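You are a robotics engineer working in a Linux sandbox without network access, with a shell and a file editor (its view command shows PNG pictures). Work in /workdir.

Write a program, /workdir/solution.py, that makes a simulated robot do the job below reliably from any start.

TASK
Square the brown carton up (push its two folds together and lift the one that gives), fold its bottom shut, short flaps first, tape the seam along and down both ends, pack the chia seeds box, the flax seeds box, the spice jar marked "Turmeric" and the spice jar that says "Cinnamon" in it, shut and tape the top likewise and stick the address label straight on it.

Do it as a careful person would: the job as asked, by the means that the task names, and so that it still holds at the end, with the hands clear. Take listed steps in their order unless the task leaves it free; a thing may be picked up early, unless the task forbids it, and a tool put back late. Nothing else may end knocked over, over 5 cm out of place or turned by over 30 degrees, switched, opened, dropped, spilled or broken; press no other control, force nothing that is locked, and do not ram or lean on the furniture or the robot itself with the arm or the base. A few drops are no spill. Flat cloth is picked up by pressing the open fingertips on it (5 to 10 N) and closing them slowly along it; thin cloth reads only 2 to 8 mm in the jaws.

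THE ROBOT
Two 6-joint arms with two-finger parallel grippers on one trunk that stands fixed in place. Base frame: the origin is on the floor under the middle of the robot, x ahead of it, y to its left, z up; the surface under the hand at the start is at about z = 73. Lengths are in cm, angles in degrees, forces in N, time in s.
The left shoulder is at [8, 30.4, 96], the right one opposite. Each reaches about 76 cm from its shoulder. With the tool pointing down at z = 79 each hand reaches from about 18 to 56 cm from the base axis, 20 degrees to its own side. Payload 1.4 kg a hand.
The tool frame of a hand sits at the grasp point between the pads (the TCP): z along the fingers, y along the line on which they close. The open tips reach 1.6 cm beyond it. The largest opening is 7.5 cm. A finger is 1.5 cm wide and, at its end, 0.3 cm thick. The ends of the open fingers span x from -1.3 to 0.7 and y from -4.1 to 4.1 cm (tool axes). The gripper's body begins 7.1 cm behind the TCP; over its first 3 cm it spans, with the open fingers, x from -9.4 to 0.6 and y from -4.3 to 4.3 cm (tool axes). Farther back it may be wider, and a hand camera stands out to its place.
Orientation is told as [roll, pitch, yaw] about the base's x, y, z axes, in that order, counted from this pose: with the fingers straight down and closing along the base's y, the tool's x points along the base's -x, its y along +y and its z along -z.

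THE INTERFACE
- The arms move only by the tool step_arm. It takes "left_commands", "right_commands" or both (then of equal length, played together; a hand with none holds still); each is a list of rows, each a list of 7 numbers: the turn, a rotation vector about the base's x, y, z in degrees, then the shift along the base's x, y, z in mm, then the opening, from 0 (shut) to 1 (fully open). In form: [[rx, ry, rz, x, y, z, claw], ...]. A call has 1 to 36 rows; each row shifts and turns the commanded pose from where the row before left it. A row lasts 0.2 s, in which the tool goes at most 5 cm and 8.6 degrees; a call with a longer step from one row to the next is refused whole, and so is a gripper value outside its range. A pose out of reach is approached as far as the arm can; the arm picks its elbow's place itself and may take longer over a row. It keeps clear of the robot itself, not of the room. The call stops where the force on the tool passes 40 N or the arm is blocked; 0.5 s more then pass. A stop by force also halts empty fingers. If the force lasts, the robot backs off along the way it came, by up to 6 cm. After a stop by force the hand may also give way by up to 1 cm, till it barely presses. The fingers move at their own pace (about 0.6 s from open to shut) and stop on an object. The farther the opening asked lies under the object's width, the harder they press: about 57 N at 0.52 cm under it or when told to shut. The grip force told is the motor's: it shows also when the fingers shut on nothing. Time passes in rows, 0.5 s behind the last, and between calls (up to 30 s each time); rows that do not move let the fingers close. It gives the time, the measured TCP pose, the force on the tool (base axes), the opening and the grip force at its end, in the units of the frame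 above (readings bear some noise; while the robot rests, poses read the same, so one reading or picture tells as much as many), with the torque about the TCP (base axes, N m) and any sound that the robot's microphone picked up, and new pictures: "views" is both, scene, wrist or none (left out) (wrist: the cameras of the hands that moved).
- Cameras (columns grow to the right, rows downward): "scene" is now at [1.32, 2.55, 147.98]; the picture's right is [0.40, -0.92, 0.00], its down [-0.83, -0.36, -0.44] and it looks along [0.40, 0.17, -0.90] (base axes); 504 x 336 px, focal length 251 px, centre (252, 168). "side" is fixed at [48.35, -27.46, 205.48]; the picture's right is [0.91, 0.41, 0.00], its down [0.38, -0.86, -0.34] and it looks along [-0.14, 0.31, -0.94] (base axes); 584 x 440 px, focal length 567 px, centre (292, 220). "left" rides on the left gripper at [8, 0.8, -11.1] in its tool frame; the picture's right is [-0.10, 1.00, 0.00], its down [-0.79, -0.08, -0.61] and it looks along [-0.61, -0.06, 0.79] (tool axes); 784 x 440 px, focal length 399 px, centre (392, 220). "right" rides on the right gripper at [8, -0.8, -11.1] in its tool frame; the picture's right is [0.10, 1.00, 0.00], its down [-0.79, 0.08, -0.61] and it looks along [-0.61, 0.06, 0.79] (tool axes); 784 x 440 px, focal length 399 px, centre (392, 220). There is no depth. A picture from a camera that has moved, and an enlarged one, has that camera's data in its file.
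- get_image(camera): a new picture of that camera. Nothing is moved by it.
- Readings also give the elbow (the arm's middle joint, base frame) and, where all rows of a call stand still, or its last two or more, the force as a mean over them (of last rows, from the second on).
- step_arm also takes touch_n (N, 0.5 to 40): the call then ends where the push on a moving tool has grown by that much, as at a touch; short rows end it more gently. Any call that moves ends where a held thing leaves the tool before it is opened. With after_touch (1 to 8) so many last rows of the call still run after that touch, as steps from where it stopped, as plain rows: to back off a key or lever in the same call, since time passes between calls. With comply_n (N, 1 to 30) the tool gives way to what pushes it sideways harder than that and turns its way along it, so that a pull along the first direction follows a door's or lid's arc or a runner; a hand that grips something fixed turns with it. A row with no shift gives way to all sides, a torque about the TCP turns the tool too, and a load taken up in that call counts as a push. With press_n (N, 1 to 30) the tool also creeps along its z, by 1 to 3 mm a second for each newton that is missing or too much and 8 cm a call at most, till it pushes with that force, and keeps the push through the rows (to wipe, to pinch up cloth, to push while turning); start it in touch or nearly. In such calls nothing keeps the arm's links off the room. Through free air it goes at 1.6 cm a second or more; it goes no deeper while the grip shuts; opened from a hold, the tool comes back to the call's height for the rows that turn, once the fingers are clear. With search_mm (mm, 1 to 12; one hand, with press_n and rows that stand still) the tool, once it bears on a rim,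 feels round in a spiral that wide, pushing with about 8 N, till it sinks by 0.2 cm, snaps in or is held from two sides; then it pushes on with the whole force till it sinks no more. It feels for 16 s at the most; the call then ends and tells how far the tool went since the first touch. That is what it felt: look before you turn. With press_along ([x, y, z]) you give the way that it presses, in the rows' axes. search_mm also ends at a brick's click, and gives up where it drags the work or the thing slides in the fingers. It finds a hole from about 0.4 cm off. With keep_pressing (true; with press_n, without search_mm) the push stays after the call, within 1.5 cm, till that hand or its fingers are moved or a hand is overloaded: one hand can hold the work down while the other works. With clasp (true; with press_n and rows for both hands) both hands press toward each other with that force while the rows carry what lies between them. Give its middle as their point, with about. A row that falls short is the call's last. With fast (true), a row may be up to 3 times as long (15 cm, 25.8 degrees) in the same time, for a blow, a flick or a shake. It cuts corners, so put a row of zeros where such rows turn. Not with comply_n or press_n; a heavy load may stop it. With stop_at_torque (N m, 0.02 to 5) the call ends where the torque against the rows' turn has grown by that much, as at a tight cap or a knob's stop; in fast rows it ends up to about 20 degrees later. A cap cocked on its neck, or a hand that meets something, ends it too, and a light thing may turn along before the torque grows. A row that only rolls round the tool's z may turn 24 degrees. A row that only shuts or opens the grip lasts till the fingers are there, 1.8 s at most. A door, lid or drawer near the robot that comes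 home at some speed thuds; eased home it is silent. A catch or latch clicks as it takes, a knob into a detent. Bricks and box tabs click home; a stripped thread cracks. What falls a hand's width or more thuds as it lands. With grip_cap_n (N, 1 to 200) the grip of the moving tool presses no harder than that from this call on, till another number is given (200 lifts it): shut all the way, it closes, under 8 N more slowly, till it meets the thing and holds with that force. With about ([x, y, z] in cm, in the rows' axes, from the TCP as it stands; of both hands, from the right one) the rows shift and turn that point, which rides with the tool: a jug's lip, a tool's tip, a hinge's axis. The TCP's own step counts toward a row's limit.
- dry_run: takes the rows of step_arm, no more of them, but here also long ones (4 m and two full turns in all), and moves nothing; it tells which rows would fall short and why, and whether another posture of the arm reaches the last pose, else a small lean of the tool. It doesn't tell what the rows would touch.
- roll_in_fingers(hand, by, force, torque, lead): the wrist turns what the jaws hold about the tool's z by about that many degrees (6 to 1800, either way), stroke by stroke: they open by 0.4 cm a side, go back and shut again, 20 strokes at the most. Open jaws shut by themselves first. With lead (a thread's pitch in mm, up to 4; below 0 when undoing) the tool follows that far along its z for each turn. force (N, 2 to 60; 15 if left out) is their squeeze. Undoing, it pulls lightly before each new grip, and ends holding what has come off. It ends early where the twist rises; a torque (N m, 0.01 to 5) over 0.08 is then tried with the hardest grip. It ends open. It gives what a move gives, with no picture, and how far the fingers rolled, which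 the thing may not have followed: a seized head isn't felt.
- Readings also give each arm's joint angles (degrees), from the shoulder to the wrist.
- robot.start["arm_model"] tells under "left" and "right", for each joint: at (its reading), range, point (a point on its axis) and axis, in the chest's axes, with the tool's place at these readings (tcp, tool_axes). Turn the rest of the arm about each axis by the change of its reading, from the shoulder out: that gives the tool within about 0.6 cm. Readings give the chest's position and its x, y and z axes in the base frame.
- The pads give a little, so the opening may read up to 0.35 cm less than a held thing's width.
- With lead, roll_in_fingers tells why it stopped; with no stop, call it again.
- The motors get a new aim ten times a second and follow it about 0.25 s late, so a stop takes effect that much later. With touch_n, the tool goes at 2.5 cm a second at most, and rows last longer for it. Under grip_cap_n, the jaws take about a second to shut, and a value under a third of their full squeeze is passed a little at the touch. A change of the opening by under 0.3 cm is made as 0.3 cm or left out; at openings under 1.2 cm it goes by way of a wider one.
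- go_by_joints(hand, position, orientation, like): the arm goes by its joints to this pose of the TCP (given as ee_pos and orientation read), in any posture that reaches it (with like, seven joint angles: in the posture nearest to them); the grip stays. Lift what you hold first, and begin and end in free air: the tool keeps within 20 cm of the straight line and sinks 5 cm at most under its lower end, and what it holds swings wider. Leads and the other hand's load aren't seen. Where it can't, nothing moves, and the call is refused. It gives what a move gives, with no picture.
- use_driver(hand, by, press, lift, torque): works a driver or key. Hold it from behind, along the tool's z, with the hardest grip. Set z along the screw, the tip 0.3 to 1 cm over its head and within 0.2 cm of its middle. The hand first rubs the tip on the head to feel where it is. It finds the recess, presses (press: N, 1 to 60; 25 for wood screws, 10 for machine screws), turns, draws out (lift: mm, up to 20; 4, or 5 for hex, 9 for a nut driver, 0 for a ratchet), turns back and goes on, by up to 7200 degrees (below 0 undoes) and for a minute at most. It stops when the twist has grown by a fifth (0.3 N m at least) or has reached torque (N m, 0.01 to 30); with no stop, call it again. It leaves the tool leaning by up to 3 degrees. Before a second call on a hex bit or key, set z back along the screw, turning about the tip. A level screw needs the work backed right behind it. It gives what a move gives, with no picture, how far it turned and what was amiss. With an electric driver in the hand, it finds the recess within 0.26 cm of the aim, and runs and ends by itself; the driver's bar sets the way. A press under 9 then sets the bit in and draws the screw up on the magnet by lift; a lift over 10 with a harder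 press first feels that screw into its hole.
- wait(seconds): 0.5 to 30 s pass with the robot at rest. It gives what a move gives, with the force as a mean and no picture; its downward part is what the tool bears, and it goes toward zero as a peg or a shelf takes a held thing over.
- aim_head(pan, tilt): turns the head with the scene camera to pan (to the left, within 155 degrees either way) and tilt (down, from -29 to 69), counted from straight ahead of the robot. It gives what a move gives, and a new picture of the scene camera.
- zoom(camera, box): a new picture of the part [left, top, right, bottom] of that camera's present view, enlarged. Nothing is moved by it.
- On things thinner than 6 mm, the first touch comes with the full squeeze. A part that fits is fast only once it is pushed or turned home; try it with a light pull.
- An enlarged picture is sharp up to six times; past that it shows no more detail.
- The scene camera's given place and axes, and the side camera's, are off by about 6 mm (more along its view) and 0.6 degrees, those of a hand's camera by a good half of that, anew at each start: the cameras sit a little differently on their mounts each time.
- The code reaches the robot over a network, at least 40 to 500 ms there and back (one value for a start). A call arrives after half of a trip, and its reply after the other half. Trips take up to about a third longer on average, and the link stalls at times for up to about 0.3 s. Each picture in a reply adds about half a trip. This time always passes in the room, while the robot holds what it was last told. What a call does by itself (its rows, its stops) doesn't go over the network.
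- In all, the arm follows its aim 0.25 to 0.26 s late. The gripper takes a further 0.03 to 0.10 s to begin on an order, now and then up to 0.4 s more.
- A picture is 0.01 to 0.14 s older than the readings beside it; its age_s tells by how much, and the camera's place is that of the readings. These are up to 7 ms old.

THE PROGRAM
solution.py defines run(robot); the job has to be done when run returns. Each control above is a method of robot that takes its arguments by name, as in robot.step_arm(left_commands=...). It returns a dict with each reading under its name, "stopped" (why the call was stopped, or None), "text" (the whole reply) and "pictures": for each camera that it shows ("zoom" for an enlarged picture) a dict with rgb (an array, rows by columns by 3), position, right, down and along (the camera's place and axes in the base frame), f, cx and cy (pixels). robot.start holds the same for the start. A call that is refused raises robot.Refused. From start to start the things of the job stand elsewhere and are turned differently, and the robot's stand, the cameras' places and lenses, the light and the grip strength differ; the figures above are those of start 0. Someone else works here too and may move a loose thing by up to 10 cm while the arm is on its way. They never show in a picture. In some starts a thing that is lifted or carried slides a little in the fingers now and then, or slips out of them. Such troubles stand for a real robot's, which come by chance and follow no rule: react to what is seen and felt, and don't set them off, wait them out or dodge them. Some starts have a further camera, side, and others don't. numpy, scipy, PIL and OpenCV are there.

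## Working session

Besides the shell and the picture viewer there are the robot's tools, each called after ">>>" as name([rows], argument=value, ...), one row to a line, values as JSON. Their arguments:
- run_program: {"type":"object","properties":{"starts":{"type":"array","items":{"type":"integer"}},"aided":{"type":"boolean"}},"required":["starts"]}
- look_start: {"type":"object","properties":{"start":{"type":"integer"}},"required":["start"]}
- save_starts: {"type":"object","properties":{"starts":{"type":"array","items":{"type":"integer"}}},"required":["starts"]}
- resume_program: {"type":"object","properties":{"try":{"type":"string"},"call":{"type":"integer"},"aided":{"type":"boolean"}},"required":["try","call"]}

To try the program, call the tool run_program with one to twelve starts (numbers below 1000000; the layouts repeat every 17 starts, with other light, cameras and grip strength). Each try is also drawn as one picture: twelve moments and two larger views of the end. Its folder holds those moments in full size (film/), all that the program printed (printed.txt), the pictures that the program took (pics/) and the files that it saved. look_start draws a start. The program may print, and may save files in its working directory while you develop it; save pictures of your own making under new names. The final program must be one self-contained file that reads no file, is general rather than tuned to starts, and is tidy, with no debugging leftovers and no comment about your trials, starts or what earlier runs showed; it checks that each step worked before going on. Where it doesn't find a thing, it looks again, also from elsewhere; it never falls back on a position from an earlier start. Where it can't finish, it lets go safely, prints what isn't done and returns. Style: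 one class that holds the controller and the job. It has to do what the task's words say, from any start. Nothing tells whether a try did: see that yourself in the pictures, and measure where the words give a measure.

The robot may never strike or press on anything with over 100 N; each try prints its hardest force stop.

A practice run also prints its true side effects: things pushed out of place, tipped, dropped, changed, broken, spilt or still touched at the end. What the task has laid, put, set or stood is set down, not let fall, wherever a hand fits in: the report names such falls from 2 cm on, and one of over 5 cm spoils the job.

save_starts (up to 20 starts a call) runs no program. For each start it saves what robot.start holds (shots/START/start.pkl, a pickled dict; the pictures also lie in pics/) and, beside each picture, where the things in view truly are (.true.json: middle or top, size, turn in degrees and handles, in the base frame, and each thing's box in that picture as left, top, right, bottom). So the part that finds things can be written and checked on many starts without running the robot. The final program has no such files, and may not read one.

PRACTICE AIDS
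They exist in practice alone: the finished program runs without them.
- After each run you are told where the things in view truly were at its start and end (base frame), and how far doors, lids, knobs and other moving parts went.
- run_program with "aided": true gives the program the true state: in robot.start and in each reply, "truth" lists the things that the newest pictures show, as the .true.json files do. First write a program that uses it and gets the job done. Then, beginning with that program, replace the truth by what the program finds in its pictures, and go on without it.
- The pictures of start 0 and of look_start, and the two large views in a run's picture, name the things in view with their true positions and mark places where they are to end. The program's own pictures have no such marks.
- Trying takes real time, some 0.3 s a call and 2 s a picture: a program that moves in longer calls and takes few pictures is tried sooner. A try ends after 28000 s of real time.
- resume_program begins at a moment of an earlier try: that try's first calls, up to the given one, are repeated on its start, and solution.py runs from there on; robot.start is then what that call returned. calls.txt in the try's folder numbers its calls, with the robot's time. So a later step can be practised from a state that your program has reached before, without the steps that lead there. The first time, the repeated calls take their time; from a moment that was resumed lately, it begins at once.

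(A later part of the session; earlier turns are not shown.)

>>> resume_program(try="144_start267", call=114)

```text
start 267: the program ran to its end; ended at 292 s after 1 calls; force stops 0; side effects: none; picture: runs/149_start267/film.png
truly, at the start (base frame, cm): brown carton middle [40.8, -10.3, 73.2], turned 5.0 degrees; chia seeds box middle [40.4, 27.9, 77.2], turned -20.0 degrees; brown carton inside top [41.2, -14.5, 79.8], turned 5.0 degrees; flax seeds box middle [50.2, 23.5, 77.2], turned -29.0 degrees; spice jar middle [37.2, 20.0, 77.0], turned -14.0 degrees; spice jar middle [46.8, 15.8, 77.0], turned -32.0 degrees; address label middle [49.3, 35.0, 81.0], turned -24.0 degrees; brown carton left top flap middle [37.7, -2.8, 73.8], turned to 0.0 degrees (shut 90.0, open 0.0); brown carton left wall middle [38.3, -10.5, 73.8], turned to 2.0 degrees (shut 90.0, open 0.0); brown carton front top flap middle [40.1, -2.2, 73.2], turned to 0.0 degrees (shut 90.0, open 0.0); brown carton left bottom flap middle [39.0, -18.3, 73.8], turned to 0.0 degrees (shut 90.0, open 0.0); brown carton front bottom flap middle [41.5, -18.4, 73.2], turned to 0.0 degrees (shut 90.0, open 0.0); lid middle [37.2, 20.0, 79.9], turned -14.0 degrees; lid middle [46.8, 15.8, 79.9], turned -32.0 degrees; brown carton back top flap middle [53.1, -1.1, 74.0], turned to 0.0 degrees (shut 90.0, open 0.0); brown carton back wall middle [53.8, -9.2, 74.0], turned to 178.0 degrees (shut 90.0, open 0.0)
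truly, at the end (base frame, cm): chia seeds box middle [40.4, 27.9, 77.2], turned -20.0 degrees; brown carton inside top [46.3, -9.2, 79.9], turned -96.0 degrees; flax seeds box middle [50.2, 23.5, 77.2], turned -29.0 degrees; spice jar middle [37.2, 20.0, 77.0], turned -14.0 degrees; spice jar middle [46.8, 15.8, 77.0], turned -32.0 degrees; address label middle [49.3, 35.0, 81.0], turned -24.0 degrees; brown carton front bottom flap middle [42.4, -8.8, 73.2], turned to -0.0 degrees (shut 90.0, open 0.0); brown carton left bottom flap middle [43.0, -6.3, 73.8], turned to 0.5 degrees (shut 90.0, open 0.0); brown carton back wall middle [49.2, -22.5, 74.0], turned to 178.0 degrees (shut 90.0, open 0.0); brown carton left wall middle [50.7, -7.1, 73.8], turned to 2.0 degrees (shut 90.0, open 0.0); brown carton back bottom flap middle [41.1, -21.7, 74.0], turned to 0.4 degrees (shut 90.0, open 0.0); brown carton back top flap middle [57.3, -23.3, 74.0], turned to 0.0 degrees (shut 90.0, open 0.0); red tape gun middle [42.9, -46.7, 76.4], turned 3.0 degrees; parcel fittings tray middle [43.0, -47.2, 73.4], turned -87.0 degrees; brown carton left top flap middle [58.4, -7.8, 73.8], turned to 0.4 degrees (shut 90.0, open 0.0); brown carton front top flap middle [58.6, -10.4, 73.2], turned to 0.0 degrees (shut 90.0, open 0.0)
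truly, parts that move: brown carton left top flap turns from 90 (shut) to 0 (open) degrees: 0 at the start, 0 to 0.4 on the way, 0.4 at the end; brown carton left wall turns from 90 (shut) to 0 (open) degrees: 2 at the start, 2 to 2 on the way, 2 at the end; brown carton front top flap turns from 90 (shut) to 0 (open) degrees: 0 at the start, 0 to 0 on the way, 0 at the end; brown carton left bottom flap turns from 90 (shut) to 0 (open) degrees: 0 at the start, 0 to 0.5 on the way, 0.5 at the end; brown carton front bottom flap turns from 90 (shut) to 0 (open) degrees: 0 at the start, 0 to 0 on the way, -0 at the end; brown carton back top flap turns from 90 (shut) to 0 (open) degrees: 0 at the start, 0 to 0 on the way, 0 at the end; brown carton back wall turns from 90 (shut) to 0 (open) degrees: 178 at the start, 178 to 178 on the way, 178 at the end; brown carton back bottom flap turns from 90 (shut) to 0 (open) degrees: 0.4 at the start, 0.4 to 0.4 on the way, 0.4 at the end
[38.32, -8.93, 75.63] [19.6, -15.3, -102.3] [0.4, 0.3, 0.0]
```

>>> resume_program(try="144_start267", call=115)

```text
start 267: the program ran to its end; ended at 294 s after 1 calls; force stops 0; side effects: none; picture: runs/150_start267/film.png
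truly, at the start (base frame, cm): brown carton middle [40.8, -10.3, 73.2], turned 5.0 degrees; chia seeds box middle [40.4, 27.9, 77.2], turned -20.0 degrees; brown carton inside top [41.2, -14.5, 79.8], turned 5.0 degrees; flax seeds box middle [50.2, 23.5, 77.2], turned -29.0 degrees; spice jar middle [37.2, 20.0, 77.0], turned -14.0 degrees; spice jar middle [46.8, 15.8, 77.0], turned -32.0 degrees; address label middle [49.3, 35.0, 81.0], turned -24.0 degrees; brown carton left top flap middle [37.7, -2.8, 73.8], turned to 0.0 degrees (shut 90.0, open 0.0); brown carton left wall middle [38.3, -10.5, 73.8], turned to 2.0 degrees (shut 90.0, open 0.0); brown carton front top flap middle [40.1, -2.2, 73.2], turned to 0.0 degrees (shut 90.0, open 0.0); brown carton left bottom flap middle [39.0, -18.3, 73.8], turned to 0.0 degrees (shut 90.0, open 0.0); brown carton front bottom flap middle [41.5, -18.4, 73.2], turned to 0.0 degrees (shut 90.0, open 0.0); lid middle [37.2, 20.0, 79.9], turned -14.0 degrees; lid middle [46.8, 15.8, 79.9], turned -32.0 degrees; brown carton back top flap middle [53.1, -1.1, 74.0], turned to 0.0 degrees (shut 90.0, open 0.0); brown carton back wall middle [53.8, -9.2, 74.0], turned to 178.0 degrees (shut 90.0, open 0.0)
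truly, at the end (base frame, cm): chia seeds box middle [40.4, 27.9, 77.2], turned -20.0 degrees; brown carton inside top [46.3, -9.2, 79.9], turned -96.0 degrees; flax seeds box middle [50.2, 23.5, 77.2], turned -29.0 degrees; spice jar middle [37.2, 20.0, 77.0], turned -14.0 degrees; spice jar middle [46.8, 15.8, 77.0], turned -32.0 degrees; address label middle [49.3, 35.0, 81.0], turned -24.0 degrees; brown carton front bottom flap middle [42.4, -8.8, 73.2], turned to -0.0 degrees (shut 90.0, open 0.0); brown carton left bottom flap middle [43.0, -6.3, 73.8], turned to 0.5 degrees (shut 90.0, open 0.0); brown carton back wall middle [49.2, -22.5, 74.0], turned to 178.0 degrees (shut 90.0, open 0.0); brown carton left wall middle [50.7, -7.1, 73.8], turned to 2.0 degrees (shut 90.0, open 0.0); brown carton back top flap middle [57.3, -23.3, 74.0], turned to 0.0 degrees (shut 90.0, open 0.0); brown carton back bottom flap middle [41.1, -21.7, 74.0], turned to 0.4 degrees (shut 90.0, open 0.0); red tape gun middle [42.9, -46.7, 76.4], turned 3.0 degrees; parcel fittings tray middle [43.0, -47.2, 73.4], turned -87.0 degrees; brown carton left top flap middle [58.4, -7.8, 73.8], turned to 0.4 degrees (shut 90.0, open 0.0); brown carton front top flap middle [58.6, -10.4, 73.2], turned to 0.0 degrees (shut 90.0, open 0.0)
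truly, parts that move: brown carton left top flap turns from 90 (shut) to 0 (open) degrees: 0 at the start, 0 to 0.4 on the way, 0.4 at the end; brown carton left wall turns from 90 (shut) to 0 (open) degrees: 2 at the start, 2 to 2 on the way, 2 at the end; brown carton front top flap turns from 90 (shut) to 0 (open) degrees: 0 at the start, 0 to 0 on the way, 0 at the end; brown carton left bottom flap turns from 90 (shut) to 0 (open) degrees: 0 at the start, 0 to 0.5 on the way, 0.5 at the end; brown carton front bottom flap turns from 90 (shut) to 0 (open) degrees: 0 at the start, 0 to 0 on the way, -0 at the end; brown carton back top flap turns from 90 (shut) to 0 (open) degrees: 0 at the start, 0 to 0 on the way, 0 at the end; brown carton back wall turns from 90 (shut) to 0 (open) degrees: 178 at the start, 178 to 178 on the way, 178 at the end; brown carton back bottom flap turns from 90 (shut) to 0 (open) degrees: 0.4 at the start, 0.4 to 0.4 on the way, 0.4 at the end
[37.81, -8.71, 74.94] [18.3, -15.0, -102.2] [0.6, -0.3, 10.6]
```

```bash
cd /workdir && python3 -c "
from PIL import Image; import glob
f=[sorted(glob.glob(f'runs/{r}_start267/pics/*zoom.png'))[-1] for r in (148,149,150)]
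W=Image.new('RGB',(1500,340))
for i,p in enumerate(f):
    im=Image.open(p).convert('RGB').resize((500,333)); W.paste(im,(500*i,0))
W.save('view/a.png')"
```

```text
(no output)
```

View /workdir/view/a.png

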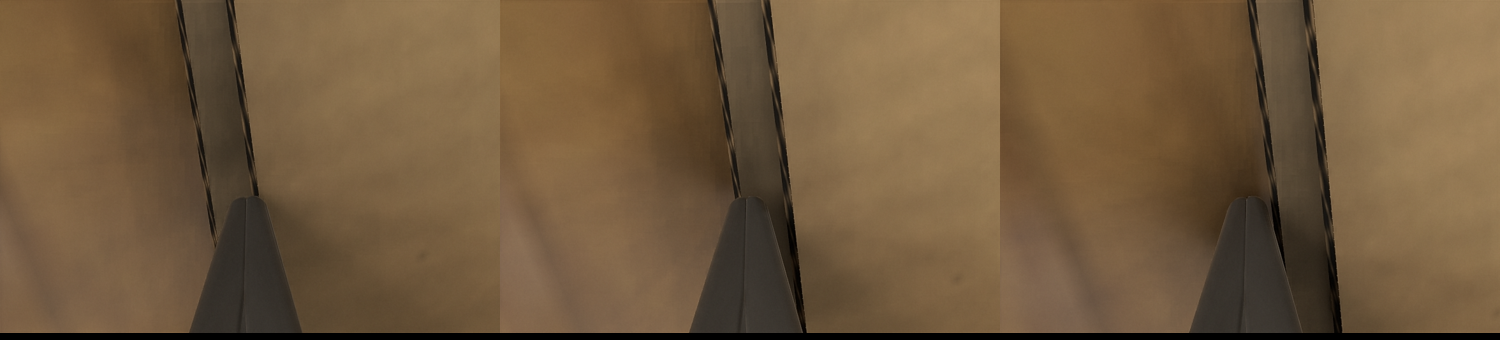

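```bash
cd /workdir && cat > /tmp/e.py <<'E'
from tools.ed import sub
sub('src/g_open.py', """            self.move(hand, shift(1.8 * Z) @ frame, frame, step=.5)""", """            self.move(hand, shift(2.1 * Z) @ frame, frame, step=.5)""")
sub('src/g_open.py', """            self.move(hand, shift(1.8 * Z) @ frame, step=1, hold=0)""", """            self.move(hand, shift(2.1 * Z) @ frame, step=1, hold=0)""")
sub('src/g_open.py', """        pin = shift(.2 * up) @ self.step_off('left', pin, np.outer(np.r_[-1.2, np.arange(-.45, 1.2, .14)], near), .25)
        self.move('left', pushing(pin, -12 * up), hold=2)
""", """        landed = self.step_off('left', shift(-.3 * up) @ pin, np.outer(np.r_[-1.2, np.arange(-.45, 2.2, .14)], near), .25)
        pin = shift(.5 * up) @ landed
        self.move('left', shift(-.3 * up) @ landed)
        self.note('landed', self.fingertip('left') - strip)
        self.move('left', pushing(pin, -12 * up - near), hold=2)
        self.note('pinned', self.fingertip('left') - strip)
""")
E
PYTHONPATH=. python3 /tmp/e.py; cat > dev/pin2.py <<'E'
def run(robot):
    import sys
    out = sys.stdout; sys.stdout = open('log.txt', 'w', buffering=1)
    b = Dev(robot); b.last = 1
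    dz = [-.3, 0, .3, .3][int(abs(robot.start['pictures']['scene']['rgb'][:9].sum())) % 4]
    so, op = b.step_off, b.start_opening
    b.step_off = lambda h, edge, o, d: so(h, shift(dz * Z * (h == 'left')) @ edge, o, d)
    def opening():
        op(); b.check_carton(skew=8); print('RESULT dz', dz, 'skew %.0f' % b.carton['skew'])
        if b.carton['skew'] > 9: raise SystemExit
    b.start_opening = opening
    try: b.do_job()
    except SystemExit: pass
    except Exception: traceback.print_exc(file=sys.stdout)
    sys.stdout = out; L = open('log.txt').read().splitlines()
    print(*[' '.join(l.split())[:110] for l in L if any(k in l for k in ('TROUBLE', 'RESULT', 'off left', 'landed', 'pinned'))], sep='\n')
E
./build dev/pin2.py
```

```text
(no output)
```

>>> run_program(starts=[267,261,262,263,264,265,266,268,269,270], aided=true)

```text
start 267: the program ran to its end; ended at 326 s after 122 calls; force stops 0; side effects: none; picture: runs/151_start267/film.png
truly, at the start (base frame, cm): brown carton middle [40.8, -10.3, 73.2], turned 5.0 degrees; chia seeds box middle [40.4, 27.9, 77.2], turned -20.0 degrees; brown carton inside top [41.2, -14.5, 79.8], turned 5.0 degrees; flax seeds box middle [50.2, 23.5, 77.2], turned -29.0 degrees; spice jar middle [37.2, 20.0, 77.0], turned -14.0 degrees; spice jar middle [46.8, 15.8, 77.0], turned -32.0 degrees; address label middle [49.3, 35.0, 81.0], turned -24.0 degrees; brown carton left top flap middle [37.7, -2.8, 73.8], turned to 0.0 degrees (shut 90.0, open 0.0); brown carton left wall middle [38.3, -10.5, 73.8], turned to 2.0 degrees (shut 90.0, open 0.0); brown carton front top flap middle [40.1, -2.2, 73.2], turned to 0.0 degrees (shut 90.0, open 0.0); brown carton left bottom flap middle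 [39.0, -18.3, 73.8], turned to 0.0 degrees (shut 90.0, open 0.0); brown carton front bottom flap middle [41.5, -18.4, 73.2], turned to 0.0 degrees (shut 90.0, open 0.0); lid middle [37.2, 20.0, 79.9], turned -14.0 degrees; lid middle [46.8, 15.8, 79.9], turned -32.0 degrees; brown carton back top flap middle [53.1, -1.1, 74.0], turned to 0.0 degrees (shut 90.0, open 0.0); brown carton back wall middle [53.8, -9.2, 74.0], turned to 178.0 degrees (shut 90.0, open 0.0)
truly, at the end (base frame, cm): brown carton middle [50.1, -8.8, 73.2], turned -91.0 degrees; chia seeds box middle [40.4, 27.9, 77.2], turned -20.0 degrees; brown carton inside top [45.9, -8.7, 79.9], turned -91.0 degrees; flax seeds box middle [50.2, 23.5, 77.2], turned -29.0 degrees; spice jar middle [37.2, 20.0, 77.0], turned -14.0 degrees; spice jar middle [46.8, 15.8, 77.0], turned -32.0 degrees; address label middle [49.3, 35.0, 81.0], turned -24.0 degrees; red tape gun middle [42.9, -46.7, 76.4], turned 3.0 degrees; parcel fittings tray middle [43.0, -47.2, 73.4], turned -87.0 degrees; label feeder middle [50.8, 38.5, 77.2], turned -24.0 degrees; lid middle [37.2, 20.0, 79.9], turned -14.0 degrees
truly, parts that move: brown carton left top flap turns from 90 (shut) to 0 (open) degrees: 0 at the start, 0 to 0.5 on the way, 0.4 at the end; brown carton left wall turns from 90 (shut) to 0 (open) degrees: 2 at the start, 2 to 40.7 on the way, 16.4 at the end; brown carton front top flap turns from 90 (shut) to 0 (open) degrees: 0 at the start, 0 to 0 on the way, 0 at the end; brown carton left bottom flap turns from 90 (shut) to 0 (open) degrees: 0 at the start, 0 to 0.5 on the way, 0.5 at the end; brown carton front bottom flap turns from 90 (shut) to 0 (open) degrees: 0 at the start, 0 to 0.3 on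 the way, -0 at the end; brown carton back top flap turns from 90 (shut) to 0 (open) degrees: 0 at the start, 0 to 0 on the way, 0 at the end; brown carton back wall turns from 90 (shut) to 0 (open) degrees: 178 at the start, 139.3 to 178 on the way, 163.6 at the end; brown carton back bottom flap turns from 90 (shut) to 0 (open) degrees: 0 at the start, 0 to 0.6 on the way, 0.4 at the end
stepped off left [1.06 1.08 1.07 1.08 1.02 1.01 0.93 0.45]
landed [-0.08 -0.27 0.44]
pinned [-0.19 -0.18 0.19]
RESULT dz 0 skew 18

start 261: the program ran to its end; ended at 377 s after 117 calls; force stops 0; side effects: none; picture: runs/151_start261/film.png
truly, at the start (base frame, cm): brown carton middle [44.8, -28.2, 73.2], turned 29.0 degrees; chia seeds box middle [45.8, 25.5, 77.2], turned -154.0 degrees; brown carton inside top [46.8, -31.9, 79.8], turned 29.0 degrees; flax seeds box middle [35.9, 21.4, 77.2], turned -163.0 degrees; spice jar middle [42.4, 33.2, 77.0], turned -148.0 degrees; spice jar middle [32.7, 29.3, 77.0], turned -166.0 degrees; address label middle [44.8, 14.1, 81.0], turned -158.0 degrees; lid middle [32.7, 29.3, 79.9], turned -166.0 degrees; lid middle [42.4, 33.2, 79.9], turned -148.0 degrees; brown carton left top flap middle [38.9, -22.6, 73.8], turned to 0.0 degrees (shut 90.0, open 0.0); brown carton front top flap middle [40.9, -21.0, 73.2], turned to 0.0 degrees (shut 90.0, open 0.0); brown carton left wall middle [42.6, -29.4, 73.8], turned to 2.0 degrees (shut 90.0, open 0.0); brown carton back top flap middle [52.3, -14.8, 74.0], turned to 0.0 degrees (shut 90.0, open 0.0); brown carton right top flap middle [54.7, -13.9, 73.4], turned to -0.0 degrees (shut 90.0, open 0.0); label feeder middle [46.3, 10.6, 77.2], turned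 -158.0 degrees; brown carton back wall middle [56.2, -21.9, 74.0], turned to 178.0 degrees (shut 90.0, open 0.0)
truly, at the end (base frame, cm): brown carton middle [48.4, -16.7, 73.2], turned -84.0 degrees; chia seeds box middle [45.8, 25.5, 77.2], turned -154.0 degrees; brown carton inside top [44.2, -17.2, 79.9], turned -84.0 degrees; flax seeds box middle [35.9, 21.4, 77.2], turned -163.0 degrees; spice jar middle [42.4, 33.2, 77.0], turned -148.0 degrees; spice jar middle [32.7, 29.3, 77.0], turned -166.0 degrees; address label middle [44.8, 14.1, 81.0], turned -158.0 degrees; brown carton back wall middle [49.7, -29.1, 77.5], turned to 162.3 degrees (shut 90.0, open 0.0); brown carton right bottom flap middle [42.2, -32.7, 75.2], turned to -0.0 degrees (shut 90.0, open 0.0); brown carton back bottom flap middle [41.6, -29.9, 77.5], turned to 0.5 degrees (shut 90.0, open 0.0); brown carton back top flap middle [57.7, -28.2, 77.5], turned to 0.5 degrees (shut 90.0, open 0.0); red tape gun middle [44.4, -56.9, 76.4], turned -8.0 degrees; parcel fittings tray middle [44.5, -57.4, 73.4], turned -98.0 degrees; brown carton front bottom flap middle [40.3, -17.6, 73.2], turned to -0.0 degrees (shut 90.0, open 0.0); brown carton front top flap middle [56.5, -15.9, 73.2], turned to 0.0 degrees (shut 90.0, open 0.0); brown carton left wall middle [48.1, -13.9, 75.5], turned to 17.7 degrees (shut 90.0, open 0.0)
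truly, parts that move: brown carton left top flap turns from 90 (shut) to 0 (open) degrees: 0 at the start, 0 to 0.4 on the way, 0.4 at the end; brown carton front top flap turns from 90 (shut) to 0 (open) degrees: 0 at the start, 0 to 0 on the way, 0 at the end; brown carton left wall turns from 90 (shut) to 0 (open) degrees: 2 at the start, 2 to 42 on the way, 17.7 at the end; brown carton back top flap turns from 90 (shut) to 0 (open) degrees: 0 at the start, 0 to 0.6 on the way, 0.5 at the end; brown carton right top flap turns from 90 (shut) to 0 (open) degrees: -0 at the start, -0 to -0 on the way, -0 at the end; brown carton back wall turns from 90 (shut) to 0 (open) degrees: 178 at the start, 138 to 178 on the way, 162.3 at the end; brown carton left bottom flap turns from 90 (shut) to 0 (open) degrees: 0 at the start, 0 to 0.5 on the way, 0.4 at the end; brown carton front bottom flap turns from 90 (shut) to 0 (open) degrees: 0 at the start, 0 to 0.2 on the way, -0 at the end
stepped off left [1.08 1.04 1.03 0.95 0.46]
landed [0.28 0.14 0.43]
pinned [0.25 0.32 0.09]
RESULT dz -0.3 skew 20

start 262: the program ran to its end; ended at 295 s after 114 calls; force stops 0; side effects: none; picture: runs/151_start262/film.png
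truly, at the start (base frame, cm): brown carton middle [34.3, -18.7, 73.2], turned -83.0 degrees; chia seeds box middle [34.0, 18.4, 77.2], turned -86.0 degrees; brown carton inside top [30.1, -19.3, 79.8], turned -83.0 degrees; flax seeds box middle [34.1, 7.7, 77.2], turned -95.0 degrees; spice jar middle [25.5, 18.2, 77.0], turned -80.0 degrees; spice jar middle [25.6, 7.7, 77.0], turned -98.0 degrees; address label middle [44.1, 13.3, 81.0], turned -90.0 degrees; brown carton left wall middle [34.0, -16.2, 73.8], turned to 2.0 degrees (shut 90.0, open 0.0); brown carton left bottom flap middle [26.3, -17.2, 73.8], turned to 0.0 degrees (shut 90.0, open 0.0); brown carton front bottom flap middle [26.2, -19.7, 73.2], turned to 0.0 degrees (shut 90.0, open 0.0); brown carton left top flap middle [41.7, -15.3, 73.8], turned to 0.0 degrees (shut 90.0, open 0.0); brown carton front top flap middle [42.4, -17.7, 73.2], turned to 0.0 degrees (shut 90.0, open 0.0); lid middle [25.6, 7.7, 79.9], turned -98.0 degrees; brown carton back wall middle [35.9, -31.6, 74.0], turned to 178.0 degrees (shut 90.0, open 0.0); brown carton back bottom flap middle [27.8, -32.6, 74.0], turned to 0.0 degrees (shut 90.0, open 0.0); brown carton back top flap middle [44.0, -30.6, 74.0], turned to 0.0 degrees (shut 90.0, open 0.0)
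truly, at the end (base frame, cm): brown carton middle [47.8, -12.7, 73.2], turned -94.0 degrees; chia seeds box middle [34.0, 18.4, 77.2], turned -86.0 degrees; brown carton inside top [43.6, -12.5, 79.9], turned -94.0 degrees; flax seeds box middle [34.1, 7.7, 77.2], turned -95.0 degrees; spice jar middle [25.5, 18.2, 77.0], turned -80.0 degrees; spice jar middle [25.6, 7.7, 77.0], turned -98.0 degrees; address label middle [44.1, 13.3, 81.0], turned -90.0 degrees; red tape gun middle [38.4, -55.8, 76.4], turned 0.0 degrees; parcel fittings tray middle [38.6, -56.3, 73.4], turned -90.0 degrees; brown carton right bottom flap middle [39.1, -27.5, 75.0], turned to -0.0 degrees (shut 90.0, open 0.0); lid middle [25.5, 18.2, 79.9], turned -80.0 degrees; brown carton back bottom flap middle [38.8, -24.7, 77.2], turned to 0.0 degrees (shut 90.0, open 0.0)
truly, parts that move: brown carton left wall turns from 90 (shut) to 0 (open) degrees: 2 at the start, 2 to 41 on the way, 16.5 at the end; brown carton left bottom flap turns from 90 (shut) to 0 (open) degrees: 0 at the start, 0 to 0.5 on the way, 0.4 at the end; brown carton front bottom flap turns from 90 (shut) to 0 (open) degrees: 0 at the start, 0 to 0.2 on the way, -0 at the end; brown carton left top flap turns from 90 (shut) to 0 (open) degrees: 0 at the start, 0 to 0 on the way, 0 at the end; brown carton front top flap turns from 90 (shut) to 0 (open) degrees: 0 at the start, 0 to 0 on the way, 0 at the end; brown carton back wall turns from 90 (shut) to 0 (open) degrees: 178 at the start, 139 to 178 on the way, 163.5 at the end; brown carton back bottom flap turns from 90 (shut) to 0 (open) degrees: 0 at the start, 0 to 0 on the way, 0 at the end; brown carton back top flap turns from 90 (shut) to 0 (open) degrees: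 0 at the start, 0 to 0 on the way, 0 at the end
stepped off left [1.13 1.13 1.14 1.14 1.12 1.14 1.13 1.07 0.54]
landed [ 0.1 -0.24 0.53]
pinned [-0.02 -0.13 0.25]
RESULT dz 0.3 skew 19

start 263: the program ran to its end; ended at 349 s after 122 calls; force stops 0; side effects: none; picture: runs/151_start263/film.png
truly, at the start (base frame, cm): brown carton middle [35.7, -22.0, 73.2], turned -91.0 degrees; chia seeds box middle [35.7, 9.2, 77.2], turned -81.0 degrees; brown carton inside top [31.5, -22.0, 79.8], turned -91.0 degrees; flax seeds box middle [36.6, -1.5, 77.2], turned -90.0 degrees; spice jar middle [27.2, 8.2, 77.0], turned -75.0 degrees; spice jar middle [28.2, -2.2, 77.0], turned -93.0 degrees; address label middle [46.2, 4.9, 81.0], turned -85.0 degrees; brown carton left wall middle [35.7, -19.5, 73.8], turned to 2.0 degrees (shut 90.0, open 0.0); brown carton left bottom flap middle [28.0, -19.4, 73.8], turned to 0.0 degrees (shut 90.0, open 0.0); brown carton front bottom flap middle [27.5, -21.9, 73.2], turned to 0.0 degrees (shut 90.0, open 0.0); brown carton left top flap middle [43.4, -19.6, 73.8], turned to 0.0 degrees (shut 90.0, open 0.0); lid middle [28.2, -2.2, 79.9], turned -93.0 degrees; brown carton back wall middle [35.5, -35.0, 74.0], turned to 178.0 degrees (shut 90.0, open 0.0); brown carton front top flap middle [43.8, -22.1, 73.2], turned to 0.0 degrees (shut 90.0, open 0.0); brown carton back bottom flap middle [27.4, -34.9, 74.0], turned to 0.0 degrees (shut 90.0, open 0.0); brown carton back top flap middle [43.7, -35.1, 74.0], turned to 0.0 degrees (shut 90.0, open 0.0)
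truly, at the end (base frame, cm): brown carton middle [47.7, -23.6, 73.2], turned -93.0 degrees; chia seeds box middle [35.7, 9.2, 77.2], turned -81.0 degrees; brown carton inside top [43.5, -23.4, 79.9], turned -93.0 degrees; flax seeds box middle [36.6, -1.5, 77.2], turned -90.0 degrees; spice jar middle [27.2, 8.2, 77.0], turned -75.0 degrees; spice jar middle [28.2, -2.2, 77.0], turned -93.0 degrees; address label middle [46.2, 4.9, 81.0], turned -85.0 degrees; brown carton back wall middle [47.1, -36.0, 77.5], turned to 162.4 degrees (shut 90.0, open 0.0); brown carton right bottom flap middle [39.2, -38.5, 75.1], turned to -0.0 degrees (shut 90.0, open 0.0); brown carton back bottom flap middle [39.0, -35.6, 77.5], turned to 0.0 degrees (shut 90.0, open 0.0); brown carton back top flap middle [55.2, -36.4, 77.5], turned to 0.0 degrees (shut 90.0, open 0.0); red tape gun middle [37.8, -63.6, 76.4], turned 0.0 degrees; parcel fittings tray middle [38.0, -64.1, 73.4], turned -90.0 degrees; brown carton front bottom flap middle [39.6, -23.2, 73.2], turned to -0.0 degrees (shut 90.0, open 0.0); brown carton front top flap middle [55.9, -24.1, 73.2], turned to 0.0 degrees (shut 90.0, open 0.0); brown carton left wall middle [47.9, -20.8, 75.5], turned to 17.6 degrees (shut 90.0, open 0.0)
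truly, parts that move: brown carton left wall turns from 90 (shut) to 0 (open) degrees: 2 at the start, 2 to 42 on the way, 17.6 at the end; brown carton left bottom flap turns from 90 (shut) to 0 (open) degrees: 0 at the start, 0 to 0.5 on the way, 0.4 at the end; brown carton front bottom flap turns from 90 (shut) to 0 (open) degrees: 0 at the start, 0 to 0 on the way, -0 at the end; brown carton left top flap turns from 90 (shut) to 0 (open) degrees: 0 at the start, 0 to 0 on the way, 0 at the end; brown carton back wall turns from 90 (shut) to 0 (open) degrees: 178 at the start, 138 to 178 on the way, 162.4 at the end; brown carton front top flap turns from 90 (shut) to 0 (open) degrees: 0 at the start, 0 to 0 on the way, 0 at the end; brown carton back bottom flap turns from 90 (shut) to 0 (open) degrees: 0 at the start, 0 to 0 on the way, 0 at the end; brown carton back top flap turns from 90 (shut) to 0 (open) degrees: 0 at the start, 0 to 0 on the way, 0 at the end
stepped off left [1.25 1.26 1.19 1.18 0.64]
landed [ 0.2 -0.11 0.62]
pinned [0.05 0.08 0.17]
RESULT dz 0.3 skew 19

start 264: the program ran to its end; ended at 297 s after 109 calls; force stops 0; side effects: none; picture: runs/151_start264/film.png
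truly, at the start (base frame, cm): brown carton middle [42.8, -20.7, 73.2], turned -42.0 degrees; chia seeds box middle [34.0, 11.9, 77.2], turned 4.0 degrees; brown carton inside top [40.0, -23.9, 79.8], turned -42.0 degrees; flax seeds box middle [44.7, 11.9, 77.2], turned -5.0 degrees; spice jar middle [34.3, 3.4, 77.0], turned 10.0 degrees; spice jar middle [44.8, 3.4, 77.0], turned -8.0 degrees; address label middle [39.2, 22.0, 81.0], turned 0.0 degrees; lid middle [34.3, 3.4, 79.9], turned 10.0 degrees; lid middle [44.8, 3.4, 79.9], turned -8.0 degrees; brown carton left wall middle [41.0, -19.0, 73.8], turned to 2.0 degrees (shut 90.0, open 0.0); brown carton left bottom flap middle [35.7, -24.8, 73.8], turned to 0.0 degrees (shut 90.0, open 0.0); brown carton left top flap middle [46.2, -13.3, 73.8], turned to 0.0 degrees (shut 90.0, open 0.0); label feeder middle [39.2, 25.8, 77.2], turned 0.0 degrees; brown carton front bottom flap middle [37.3, -26.7, 73.2], turned to 0.0 degrees (shut 90.0, open 0.0); brown carton front top flap middle [48.3, -14.7, 73.2], turned to 0.0 degrees (shut 90.0, open 0.0); brown carton back wall middle [52.4, -29.5, 74.0], turned to 178.0 degrees (shut 90.0, open 0.0)
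truly, at the end (base frame, cm): brown carton middle [49.8, -16.8, 73.2], turned -95.0 degrees; chia seeds box middle [34.0, 11.9, 77.2], turned 4.0 degrees; brown carton inside top [45.6, -16.4, 79.9], turned -95.0 degrees; flax seeds box middle [44.7, 11.9, 77.2], turned -5.0 degrees; spice jar middle [34.3, 3.4, 77.0], turned 10.0 degrees; spice jar middle [44.8, 3.4, 77.0], turned -8.0 degrees; address label middle [39.2, 22.0, 81.0], turned 0.0 degrees; red tape gun middle [43.0, -55.8, 76.4], turned 2.0 degrees; parcel fittings tray middle [43.2, -56.3, 73.4], turned -88.0 degrees; brown carton right bottom flap middle [40.6, -31.3, 75.0], turned to 0.0 degrees (shut 90.0, open 0.0); label feeder middle [39.2, 25.8, 77.2], turned 0.0 degrees; brown carton back bottom flap middle [40.5, -28.5, 77.2], turned to 0.0 degrees (shut 90.0, open 0.0); brown carton right wall middle [48.4, -32.0, 75.0], turned to 16.3 degrees (shut 90.0, open 0.0)
truly, parts that move: brown carton left wall turns from 90 (shut) to 0 (open) degrees: 2 at the start, 2 to 40.7 on the way, 16.3 at the end; brown carton left bottom flap turns from 90 (shut) to 0 (open) degrees: 0 at the start, 0 to 0.5 on the way, 0.4 at the end; brown carton left top flap turns from 90 (shut) to 0 (open) degrees: 0 at the start, 0 to 0 on the way, 0 at the end; brown carton front bottom flap turns from 90 (shut) to 0 (open) degrees: 0 at the start, 0 to 0.1 on the way, -0 at the end; brown carton front top flap turns from 90 (shut) to 0 (open) degrees: 0 at the start, 0 to 0 on the way, 0 at the end; brown carton back wall turns from 90 (shut) to 0 (open) degrees: 178 at the start, 139.3 to 178 on the way, 163.7 at the end; brown carton back bottom flap turns from 90 (shut) to 0 (open) degrees: 0 at the start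, 0 to 0 on the way, 0 at the end; brown carton back top flap turns from 90 (shut) to 0 (open) degrees: 0 at the start, 0 to 0 on the way, 0 at the end
stepped off left [1.15 1.08 1.12 1.1 1.08 1.1 1.08 0.57]
landed [-0.04 0.2 0.53]
pinned [-0.12 0.37 0.17]
RESULT dz 0.3 skew 18

start 265: the program ran to its end; ended at 295 s after 113 calls; force stops 0; side effects: none; picture: runs/151_start265/film.png
truly, at the start (base frame, cm): brown carton middle [40.4, -20.5, 73.2], turned -105.0 degrees; chia seeds box middle [41.2, 14.2, 77.2], turned -85.0 degrees; brown carton inside top [36.4, -19.4, 79.8], turned -105.0 degrees; flax seeds box middle [41.4, 3.5, 77.2], turned -94.0 degrees; spice jar middle [32.7, 13.8, 77.0], turned -79.0 degrees; spice jar middle [32.9, 3.3, 77.0], turned -97.0 degrees; address label middle [51.4, 9.2, 81.0], turned -89.0 degrees; brown carton left bottom flap middle [33.6, -16.0, 73.8], turned to 0.0 degrees (shut 90.0, open 0.0); brown carton front bottom flap middle [32.6, -18.3, 73.2], turned to 0.0 degrees (shut 90.0, open 0.0); lid middle [32.9, 3.3, 79.9], turned -97.0 degrees; brown carton left wall middle [41.1, -18.1, 73.8], turned to 2.0 degrees (shut 90.0, open 0.0); brown carton back bottom flap middle [29.1, -30.9, 74.0], turned to 0.0 degrees (shut 90.0, open 0.0); brown carton back wall middle [37.0, -33.0, 74.0], turned to 178.0 degrees (shut 90.0, open 0.0); brown carton left top flap middle [48.6, -20.2, 73.8], turned to 0.0 degrees (shut 90.0, open 0.0); brown carton front top flap middle [48.3, -22.7, 73.2], turned to 0.0 degrees (shut 90.0, open 0.0); brown carton back top flap middle [44.8, -35.2, 74.0], turned to 0.0 degrees (shut 90.0, open 0.0)
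truly, at the end (base frame, cm): brown carton middle [47.1, -18.7, 73.2], turned -95.0 degrees; chia seeds box middle [41.2, 14.2, 77.2], turned -85.0 degrees; brown carton inside top [42.9, -18.3, 79.9], turned -95.0 degrees; flax seeds box middle [41.4, 3.5, 77.2], turned -94.0 degrees; spice jar middle [32.7, 13.8, 77.0], turned -79.0 degrees; spice jar middle [32.9, 3.3, 77.0], turned -97.0 degrees; address label middle [51.4, 9.2, 81.0], turned -89.0 degrees; red tape gun middle [44.0, -57.9, 76.4], turned 2.0 degrees; parcel fittings tray middle [44.2, -58.4, 73.4], turned -88.0 degrees; brown carton right bottom flap middle [37.9, -33.2, 75.0], turned to -0.0 degrees (shut 90.0, open 0.0); brown carton back bottom flap middle [37.8, -30.3, 77.2], turned to 0.0 degrees (shut 90.0, open 0.0); brown carton right wall middle [45.6, -33.9, 75.0], turned to 16.3 degrees (shut 90.0, open 0.0); brown carton back wall middle [45.9, -31.1, 77.2], turned to 163.7 degrees (shut 90.0, open 0.0)
truly, parts that move: brown carton left bottom flap turns from 90 (shut) to 0 (open) degrees: 0 at the start, 0 to 0.5 on the way, 0.4 at the end; brown carton front bottom flap turns from 90 (shut) to 0 (open) degrees: 0 at the start, 0 to 0.2 on the way, -0 at the end; brown carton left wall turns from 90 (shut) to 0 (open) degrees: 2 at the start, 2 to 40.8 on the way, 16.3 at the end; brown carton back bottom flap turns from 90 (shut) to 0 (open) degrees: 0 at the start, 0 to 0 on the way, 0 at the end; brown carton back wall turns from 90 (shut) to 0 (open) degrees: 178 at the start, 139.2 to 178 on the way, 163.7 at the end; brown carton left top flap turns from 90 (shut) to 0 (open) degrees: 0 at the start, 0 to 0 on the way, 0 at the end; brown carton front top flap turns from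 90 (shut) to 0 (open) degrees: 0 at the start, 0 to 0 on the way, 0 at the end; brown carton back top flap turns from 90 (shut) to 0 (open) degrees: 0 at the start, 0 to 0 on the way, 0 at the end
stepped off left [1.14 1.12 1.13 1.13 1.14 1.1 1.09 1.08 0.56]
landed [-0.09 -0.22 0.49]
pinned [-0.14 -0.03 0.18]
RESULT dz 0.3 skew 19

start 266: the program ran to its end; ended at 289 s after 113 calls; force stops 0; side effects: none; picture: runs/151_start266/film.png
truly, at the start (base frame, cm): brown carton middle [41.4, -8.6, 73.2], turned -72.0 degrees; chia seeds box middle [46.1, 31.5, 77.2], turned -137.0 degrees; brown carton inside top [37.4, -9.9, 79.8], turned -72.0 degrees; flax seeds box middle [37.8, 24.7, 77.2], turned -146.0 degrees; spice jar middle [40.5, 37.9, 77.0], turned -131.0 degrees; spice jar middle [32.4, 31.3, 77.0], turned -149.0 degrees; address label middle [48.4, 20.4, 81.0], turned -141.0 degrees; lid middle [32.4, 31.3, 79.9], turned -149.0 degrees; brown carton left bottom flap middle [33.2, -8.5, 73.8], turned to 0.0 degrees (shut 90.0, open 0.0); brown carton front bottom flap middle [33.6, -11.0, 73.2], turned to 0.0 degrees (shut 90.0, open 0.0); brown carton left wall middle [40.6, -6.2, 73.8], turned to 2.0 degrees (shut 90.0, open 0.0); lid middle [40.5, 37.9, 79.9], turned -131.0 degrees; brown carton left top flap middle [48.0, -3.8, 73.8], turned to 0.0 degrees (shut 90.0, open 0.0); brown carton front top flap middle [49.1, -6.1, 73.2], turned to 0.0 degrees (shut 90.0, open 0.0); brown carton back bottom flap middle [37.5, -23.4, 74.0], turned to 0.0 degrees (shut 90.0, open 0.0); parcel parts tray middle [44.6, 25.1, 73.4], turned -141.0 degrees
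truly, at the end (base frame, cm): brown carton middle [47.5, -8.3, 73.2], turned -91.0 degrees; chia seeds box middle [46.1, 31.5, 77.2], turned -137.0 degrees; brown carton inside top [43.3, -8.2, 79.9], turned -91.0 degrees; flax seeds box middle [37.8, 24.7, 77.2], turned -146.0 degrees; spice jar middle [40.5, 37.9, 77.0], turned -131.0 degrees; spice jar middle [32.4, 31.3, 77.0], turned -149.0 degrees; address label middle [48.4, 20.4, 81.0], turned -141.0 degrees; lid middle [40.5, 37.9, 79.9], turned -131.0 degrees; lid middle [32.4, 31.3, 79.9], turned -149.0 degrees; red tape gun middle [44.2, -45.7, 76.4], turned 2.0 degrees; parcel fittings tray middle [44.4, -46.3, 73.4], turned -88.0 degrees; brown carton right bottom flap middle [39.4, -23.4, 75.0], turned to -0.0 degrees (shut 90.0, open 0.0)
truly, parts that move: brown carton left bottom flap turns from 90 (shut) to 0 (open) degrees: 0 at the start, 0 to 0.5 on the way, 0.5 at the end; brown carton front bottom flap turns from 90 (shut) to 0 (open) degrees: 0 at the start, 0 to 0.5 on the way, -0 at the end; brown carton left wall turns from 90 (shut) to 0 (open) degrees: 2 at the start, 2 to 40.7 on the way, 16.3 at the end; brown carton left top flap turns from 90 (shut) to 0 (open) degrees: 0 at the start, 0 to 0 on the way, 0 at the end; brown carton front top flap turns from 90 (shut) to 0 (open) degrees: 0 at the start, 0 to 0 on the way, 0 at the end; brown carton back bottom flap turns from 90 (shut) to 0 (open) degrees: 0 at the start, 0 to 0 on the way, 0 at the end; brown carton back wall turns from 90 (shut) to 0 (open) degrees: 178 at the start, 139.3 to 178 on the way, 163.7 at the end; brown carton back top flap turns from 90 (shut) to 0 (open) degrees: 0 at the start, 0 to 0 on the way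, 0 at the end
stepped off left [1.1 1.11 1.09 1.1 1.1 1.03 1.04 0.53]
landed [-0.21 -0.16 0.47]
pinned [-0.4 -0.07 0.23]
RESULT dz 0.3 skew 18

start 268: the program ran to its end; ended at 307 s after 111 calls; force stops 0; side effects: none; picture: runs/151_start268/film.png
truly, at the start (base frame, cm): brown carton middle [51.3, -6.8, 73.2], turned -70.0 degrees; chia seeds box middle [55.8, 38.9, 77.2], turned -172.0 degrees; brown carton inside top [47.3, -8.3, 79.8], turned -70.0 degrees; flax seeds box middle [45.1, 38.1, 77.2], turned 179.0 degrees; spice jar middle [55.0, 47.4, 77.0], turned -166.0 degrees; spice jar middle [44.5, 46.6, 77.0], turned 176.0 degrees; address label middle [51.3, 28.4, 81.0], turned -176.0 degrees; brown carton left bottom flap middle [43.1, -7.1, 73.8], turned to 0.0 degrees (shut 90.0, open 0.0); brown carton front bottom flap middle [43.6, -9.6, 73.2], turned to 0.0 degrees (shut 90.0, open 0.0); lid middle [44.5, 46.6, 79.9], turned 176.0 degrees; brown carton left wall middle [50.4, -4.5, 73.8], turned to 2.0 degrees (shut 90.0, open 0.0); brown carton back bottom flap middle [48.0, -21.8, 74.0], turned to 0.0 degrees (shut 90.0, open 0.0); lid middle [55.0, 47.4, 79.9], turned -166.0 degrees; brown carton left top flap middle [57.7, -1.9, 73.8], turned to 0.0 degrees (shut 90.0, open 0.0); brown carton front top flap middle [58.9, -4.1, 73.2], turned to 0.0 degrees (shut 90.0, open 0.0); brown carton back wall middle [55.6, -19.1, 74.0], turned to 178.0 degrees (shut 90.0, open 0.0)
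truly, at the end (base frame, cm): brown carton middle [50.4, -6.6, 73.2], turned -90.0 degrees; chia seeds box middle [55.8, 38.9, 77.2], turned -172.0 degrees; brown carton inside top [46.2, -6.6, 79.9], turned -90.0 degrees; flax seeds box middle [45.1, 38.1, 77.2], turned 179.0 degrees; spice jar middle [55.0, 47.4, 77.0], turned -166.0 degrees; spice jar middle [44.5, 46.6, 77.0], turned 176.0 degrees; address label middle [51.3, 28.4, 81.0], turned -176.0 degrees; lid middle [44.5, 46.6, 79.9], turned 176.0 degrees; parcel fittings tray middle [49.3, -45.0, 73.4], turned -86.0 degrees; red tape gun middle [49.1, -44.5, 76.4], turned 4.0 degrees; lid middle [55.0, 47.4, 79.9], turned -166.0 degrees
truly, parts that move: brown carton left bottom flap turns from 90 (shut) to 0 (open) degrees: 0 at the start, 0 to 0.5 on the way, 0.5 at the end; brown carton front bottom flap turns from 90 (shut) to 0 (open) degrees: 0 at the start, -0.1 to 0.3 on the way, -0.1 at the end; brown carton left wall turns from 90 (shut) to 0 (open) degrees: 2 at the start, 2 to 40.4 on the way, 16.2 at the end; brown carton back bottom flap turns from 90 (shut) to 0 (open) degrees: 0 at the start, 0 to 0 on the way, 0 at the end; brown carton left top flap turns from 90 (shut) to 0 (open) degrees: 0 at the start, 0 to 0 on the way, 0 at the end; brown carton front top flap turns from 90 (shut) to 0 (open) degrees: 0 at the start, 0 to 0 on the way, 0 at the end; brown carton back wall turns from 90 (shut) to 0 (open) degrees: 178 at the start, 139.6 to 178 on the way, 163.8 at the end; brown carton right bottom flap turns from 90 (shut) to 0 (open) degrees: -0 at the start, -0 to -0 on the way, -0 at the end
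stepped off left [1.06 1.08 1.06 1.05 1.07 1.06 1.05 1. 0.5 ]
landed [-0.05 -0.24 0.52]
pinned [-0.14 -0.09 0.19]
RESULT dz 0 skew 18

start 269: the program ran to its end; ended at 322 s after 106 calls; force stops 0; side effects: none; picture: runs/151_start269/film.png
truly, at the start (base frame, cm): brown carton middle [39.9, -26.1, 73.2], turned -88.0 degrees; chia seeds box middle [42.0, 12.3, 77.2], turned -93.0 degrees; brown carton inside top [35.7, -26.2, 79.9], turned -88.0 degrees; flax seeds box middle [40.7, 1.6, 77.2], turned -102.0 degrees; spice jar middle [33.5, 13.1, 77.0], turned -87.0 degrees; spice jar middle [32.2, 2.7, 77.0], turned -105.0 degrees; address label middle [51.4, 5.8, 81.0], turned -97.0 degrees; brown carton left bottom flap middle [32.1, -23.8, 73.8], turned to 0.0 degrees (shut 90.0, open 0.0); brown carton front bottom flap middle [31.8, -26.3, 73.2], turned to -0.0 degrees (shut 90.0, open 0.0); brown carton left wall middle [39.8, -23.6, 73.8], turned to 2.0 degrees (shut 90.0, open 0.0); brown carton back bottom flap middle [32.2, -39.3, 74.0], turned to 0.0 degrees (shut 90.0, open 0.0); lid middle [33.5, 13.1, 79.9], turned -87.0 degrees; brown carton back wall middle [40.3, -39.1, 74.0], turned to 178.0 degrees (shut 90.0, open 0.0); brown carton left top flap middle [47.6, -23.3, 73.8], turned to 0.0 degrees (shut 90.0, open 0.0); brown carton front top flap middle [48.1, -25.8, 73.2], turned to -0.0 degrees (shut 90.0, open 0.0); lid middle [32.2, 2.7, 79.9], turned -105.0 degrees
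truly, at the end (base frame, cm): brown carton middle [47.9, -21.5, 73.2], turned -90.0 degrees; chia seeds box middle [42.0, 12.3, 77.2], turned -93.0 degrees; brown carton inside top [43.7, -21.5, 79.9], turned -90.0 degrees; flax seeds box middle [40.7, 1.6, 77.2], turned -102.0 degrees; spice jar middle [33.5, 13.1, 77.0], turned -87.0 degrees; spice jar middle [32.2, 2.7, 77.0], turned -105.0 degrees; address label middle [51.4, 5.8, 81.0], turned -97.0 degrees; brown carton back wall middle [47.9, -34.0, 77.2], turned to 163.7 degrees (shut 90.0, open 0.0); brown carton right bottom flap middle [40.1, -36.8, 75.0], turned to -0.0 degrees (shut 90.0, open 0.0); brown carton back bottom flap middle [39.7, -34.0, 77.2], turned to 0.0 degrees (shut 90.0, open 0.0); brown carton back top flap middle [56.0, -34.0, 77.2], turned to 0.0 degrees (shut 90.0, open 0.0); red tape gun middle [43.1, -61.3, 76.4], turned 1.0 degrees; parcel fittings tray middle [43.2, -61.9, 73.4], turned -89.0 degrees; brown carton front bottom flap middle [39.7, -21.6, 73.2], turned to -0.0 degrees (shut 90.0, open 0.0); brown carton front top flap middle [56.0, -21.5, 73.2], turned to 0.0 degrees (shut 90.0, open 0.0); brown carton left wall middle [47.9, -18.7, 75.4], turned to 16.3 degrees (shut 90.0, open 0.0)
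truly, parts that move: brown carton left bottom flap turns from 90 (shut) to 0 (open) degrees: 0 at the start, 0 to 0.5 on the way, 0.4 at the end; brown carton front bottom flap turns from 90 (shut) to 0 (open) degrees: -0 at the start, -0 to 0.1 on the way, -0 at the end; brown carton left wall turns from 90 (shut) to 0 (open) degrees: 2 at the start, 2 to 40.5 on the way, 16.3 at the end; brown carton back bottom flap turns from 90 (shut) to 0 (open) degrees: 0 at the start, 0 to 0 on the way, 0 at the end; brown carton back wall turns from 90 (shut) to 0 (open) degrees: 178 at the start, 139.5 to 178 on the way, 163.7 at the end; brown carton left top flap turns from 90 (shut) to 0 (open) degrees: 0 at the start, 0 to 0 on the way, 0 at the end; brown carton front top flap turns from 90 (shut) to 0 (open) degrees: -0 at the start, -0 to -0 on the way, 0 at the end; brown carton back top flap turns from 90 (shut) to 0 (open) degrees: 0 at the start, 0 to 0 on the way, 0 at the end
stepped off left [1.31 1.31 1.28 1.2 0.67]
landed [ 0.42 -0.02 0.66]
pinned [0.28 0.16 0.25]
RESULT dz 0.3 skew 20

start 270: the program ran to its end; ended at 292 s after 109 calls; force stops 0; side effects: none; picture: runs/151_start270/film.png
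truly, at the start (base frame, cm): brown carton middle [51.7, -17.8, 73.2], turned -101.0 degrees; chia seeds box middle [50.8, 9.1, 77.2], turned 46.0 degrees; brown carton inside top [47.6, -17.0, 79.8], turned -101.0 degrees; flax seeds box middle [58.8, 16.2, 77.2], turned 37.0 degrees; spice jar middle [56.6, 2.9, 77.0], turned 52.0 degrees; spice jar middle [64.4, 9.9, 77.0], turned 34.0 degrees; address label middle [47.9, 20.1, 81.0], turned 42.0 degrees; label feeder middle [45.4, 23.0, 77.2], turned 42.0 degrees; brown carton left bottom flap middle [44.6, -13.9, 73.8], turned to 0.0 degrees (shut 90.0, open 0.0); brown carton front bottom flap middle [43.7, -16.3, 73.2], turned to 0.0 degrees (shut 90.0, open 0.0); parcel parts tray middle [52.0, 15.6, 73.4], turned 42.0 degrees; lid middle [56.6, 2.9, 79.9], turned 52.0 degrees; brown carton back bottom flap middle [41.2, -29.0, 74.0], turned to 0.0 degrees (shut 90.0, open 0.0); brown carton left wall middle [52.2, -15.4, 73.8], turned to 2.0 degrees (shut 90.0, open 0.0); brown carton back wall middle [49.2, -30.6, 74.0], turned to 178.0 degrees (shut 90.0, open 0.0); lid middle [64.4, 9.9, 79.9], turned 34.0 degrees
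truly, at the end (base frame, cm): brown carton middle [49.0, -16.8, 73.2], turned -95.0 degrees; chia seeds box middle [50.8, 9.1, 77.2], turned 46.0 degrees; brown carton inside top [44.8, -16.5, 79.9], turned -95.0 degrees; flax seeds box middle [58.8, 16.2, 77.2], turned 37.0 degrees; spice jar middle [56.6, 2.9, 77.0], turned 52.0 degrees; spice jar middle [64.4, 9.9, 77.0], turned 34.0 degrees; address label middle [47.9, 20.1, 81.0], turned 42.0 degrees; brown carton right bottom flap middle [39.9, -31.4, 75.0], turned to -0.0 degrees (shut 90.0, open 0.0); brown carton back bottom flap middle [39.8, -28.6, 77.2], turned to 0.0 degrees (shut 90.0, open 0.0); parcel fittings tray middle [53.3, -56.9, 73.4], turned -88.0 degrees; red tape gun middle [53.1, -56.4, 76.4], turned 2.0 degrees; brown carton right wall middle [47.7, -32.1, 75.0], turned to 16.3 degrees (shut 90.0, open 0.0); brown carton back wall middle [47.9, -29.3, 77.2], turned to 163.7 degrees (shut 90.0, open 0.0)
truly, parts that move: brown carton left bottom flap turns from 90 (shut) to 0 (open) degrees: 0 at the start, 0 to 0.5 on the way, 0.4 at the end; brown carton front bottom flap turns from 90 (shut) to 0 (open) degrees: 0 at the start, 0 to 0.5 on the way, -0 at the end; brown carton back bottom flap turns from 90 (shut) to 0 (open) degrees: 0 at the start, 0 to 0 on the way, 0 at the end; brown carton left wall turns from 90 (shut) to 0 (open) degrees: 2 at the start, 2 to 40.3 on the way, 16.3 at the end; brown carton back wall turns from 90 (shut) to 0 (open) degrees: 178 at the start, 139.7 to 178 on the way, 163.7 at the end; brown carton left top flap turns from 90 (shut) to 0 (open) degrees: 0 at the start, 0 to 0 on the way, 0 at the end; brown carton front top flap turns from 90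 (shut) to 0 (open) degrees: 0 at the start, 0 to 0 on the way, 0 at the end; brown carton right bottom flap turns from 90 (shut) to 0 (open) degrees: -0 at the start, -0 to -0 on the way, -0 at the end
stepped off left [1.17 1.14 1.15 1.15 1.08 1.05 0.58]
landed [ 0.11 -0.12 0.52]
pinned [0.06 0.09 0.23]
RESULT dz 0.3 skew 19
```

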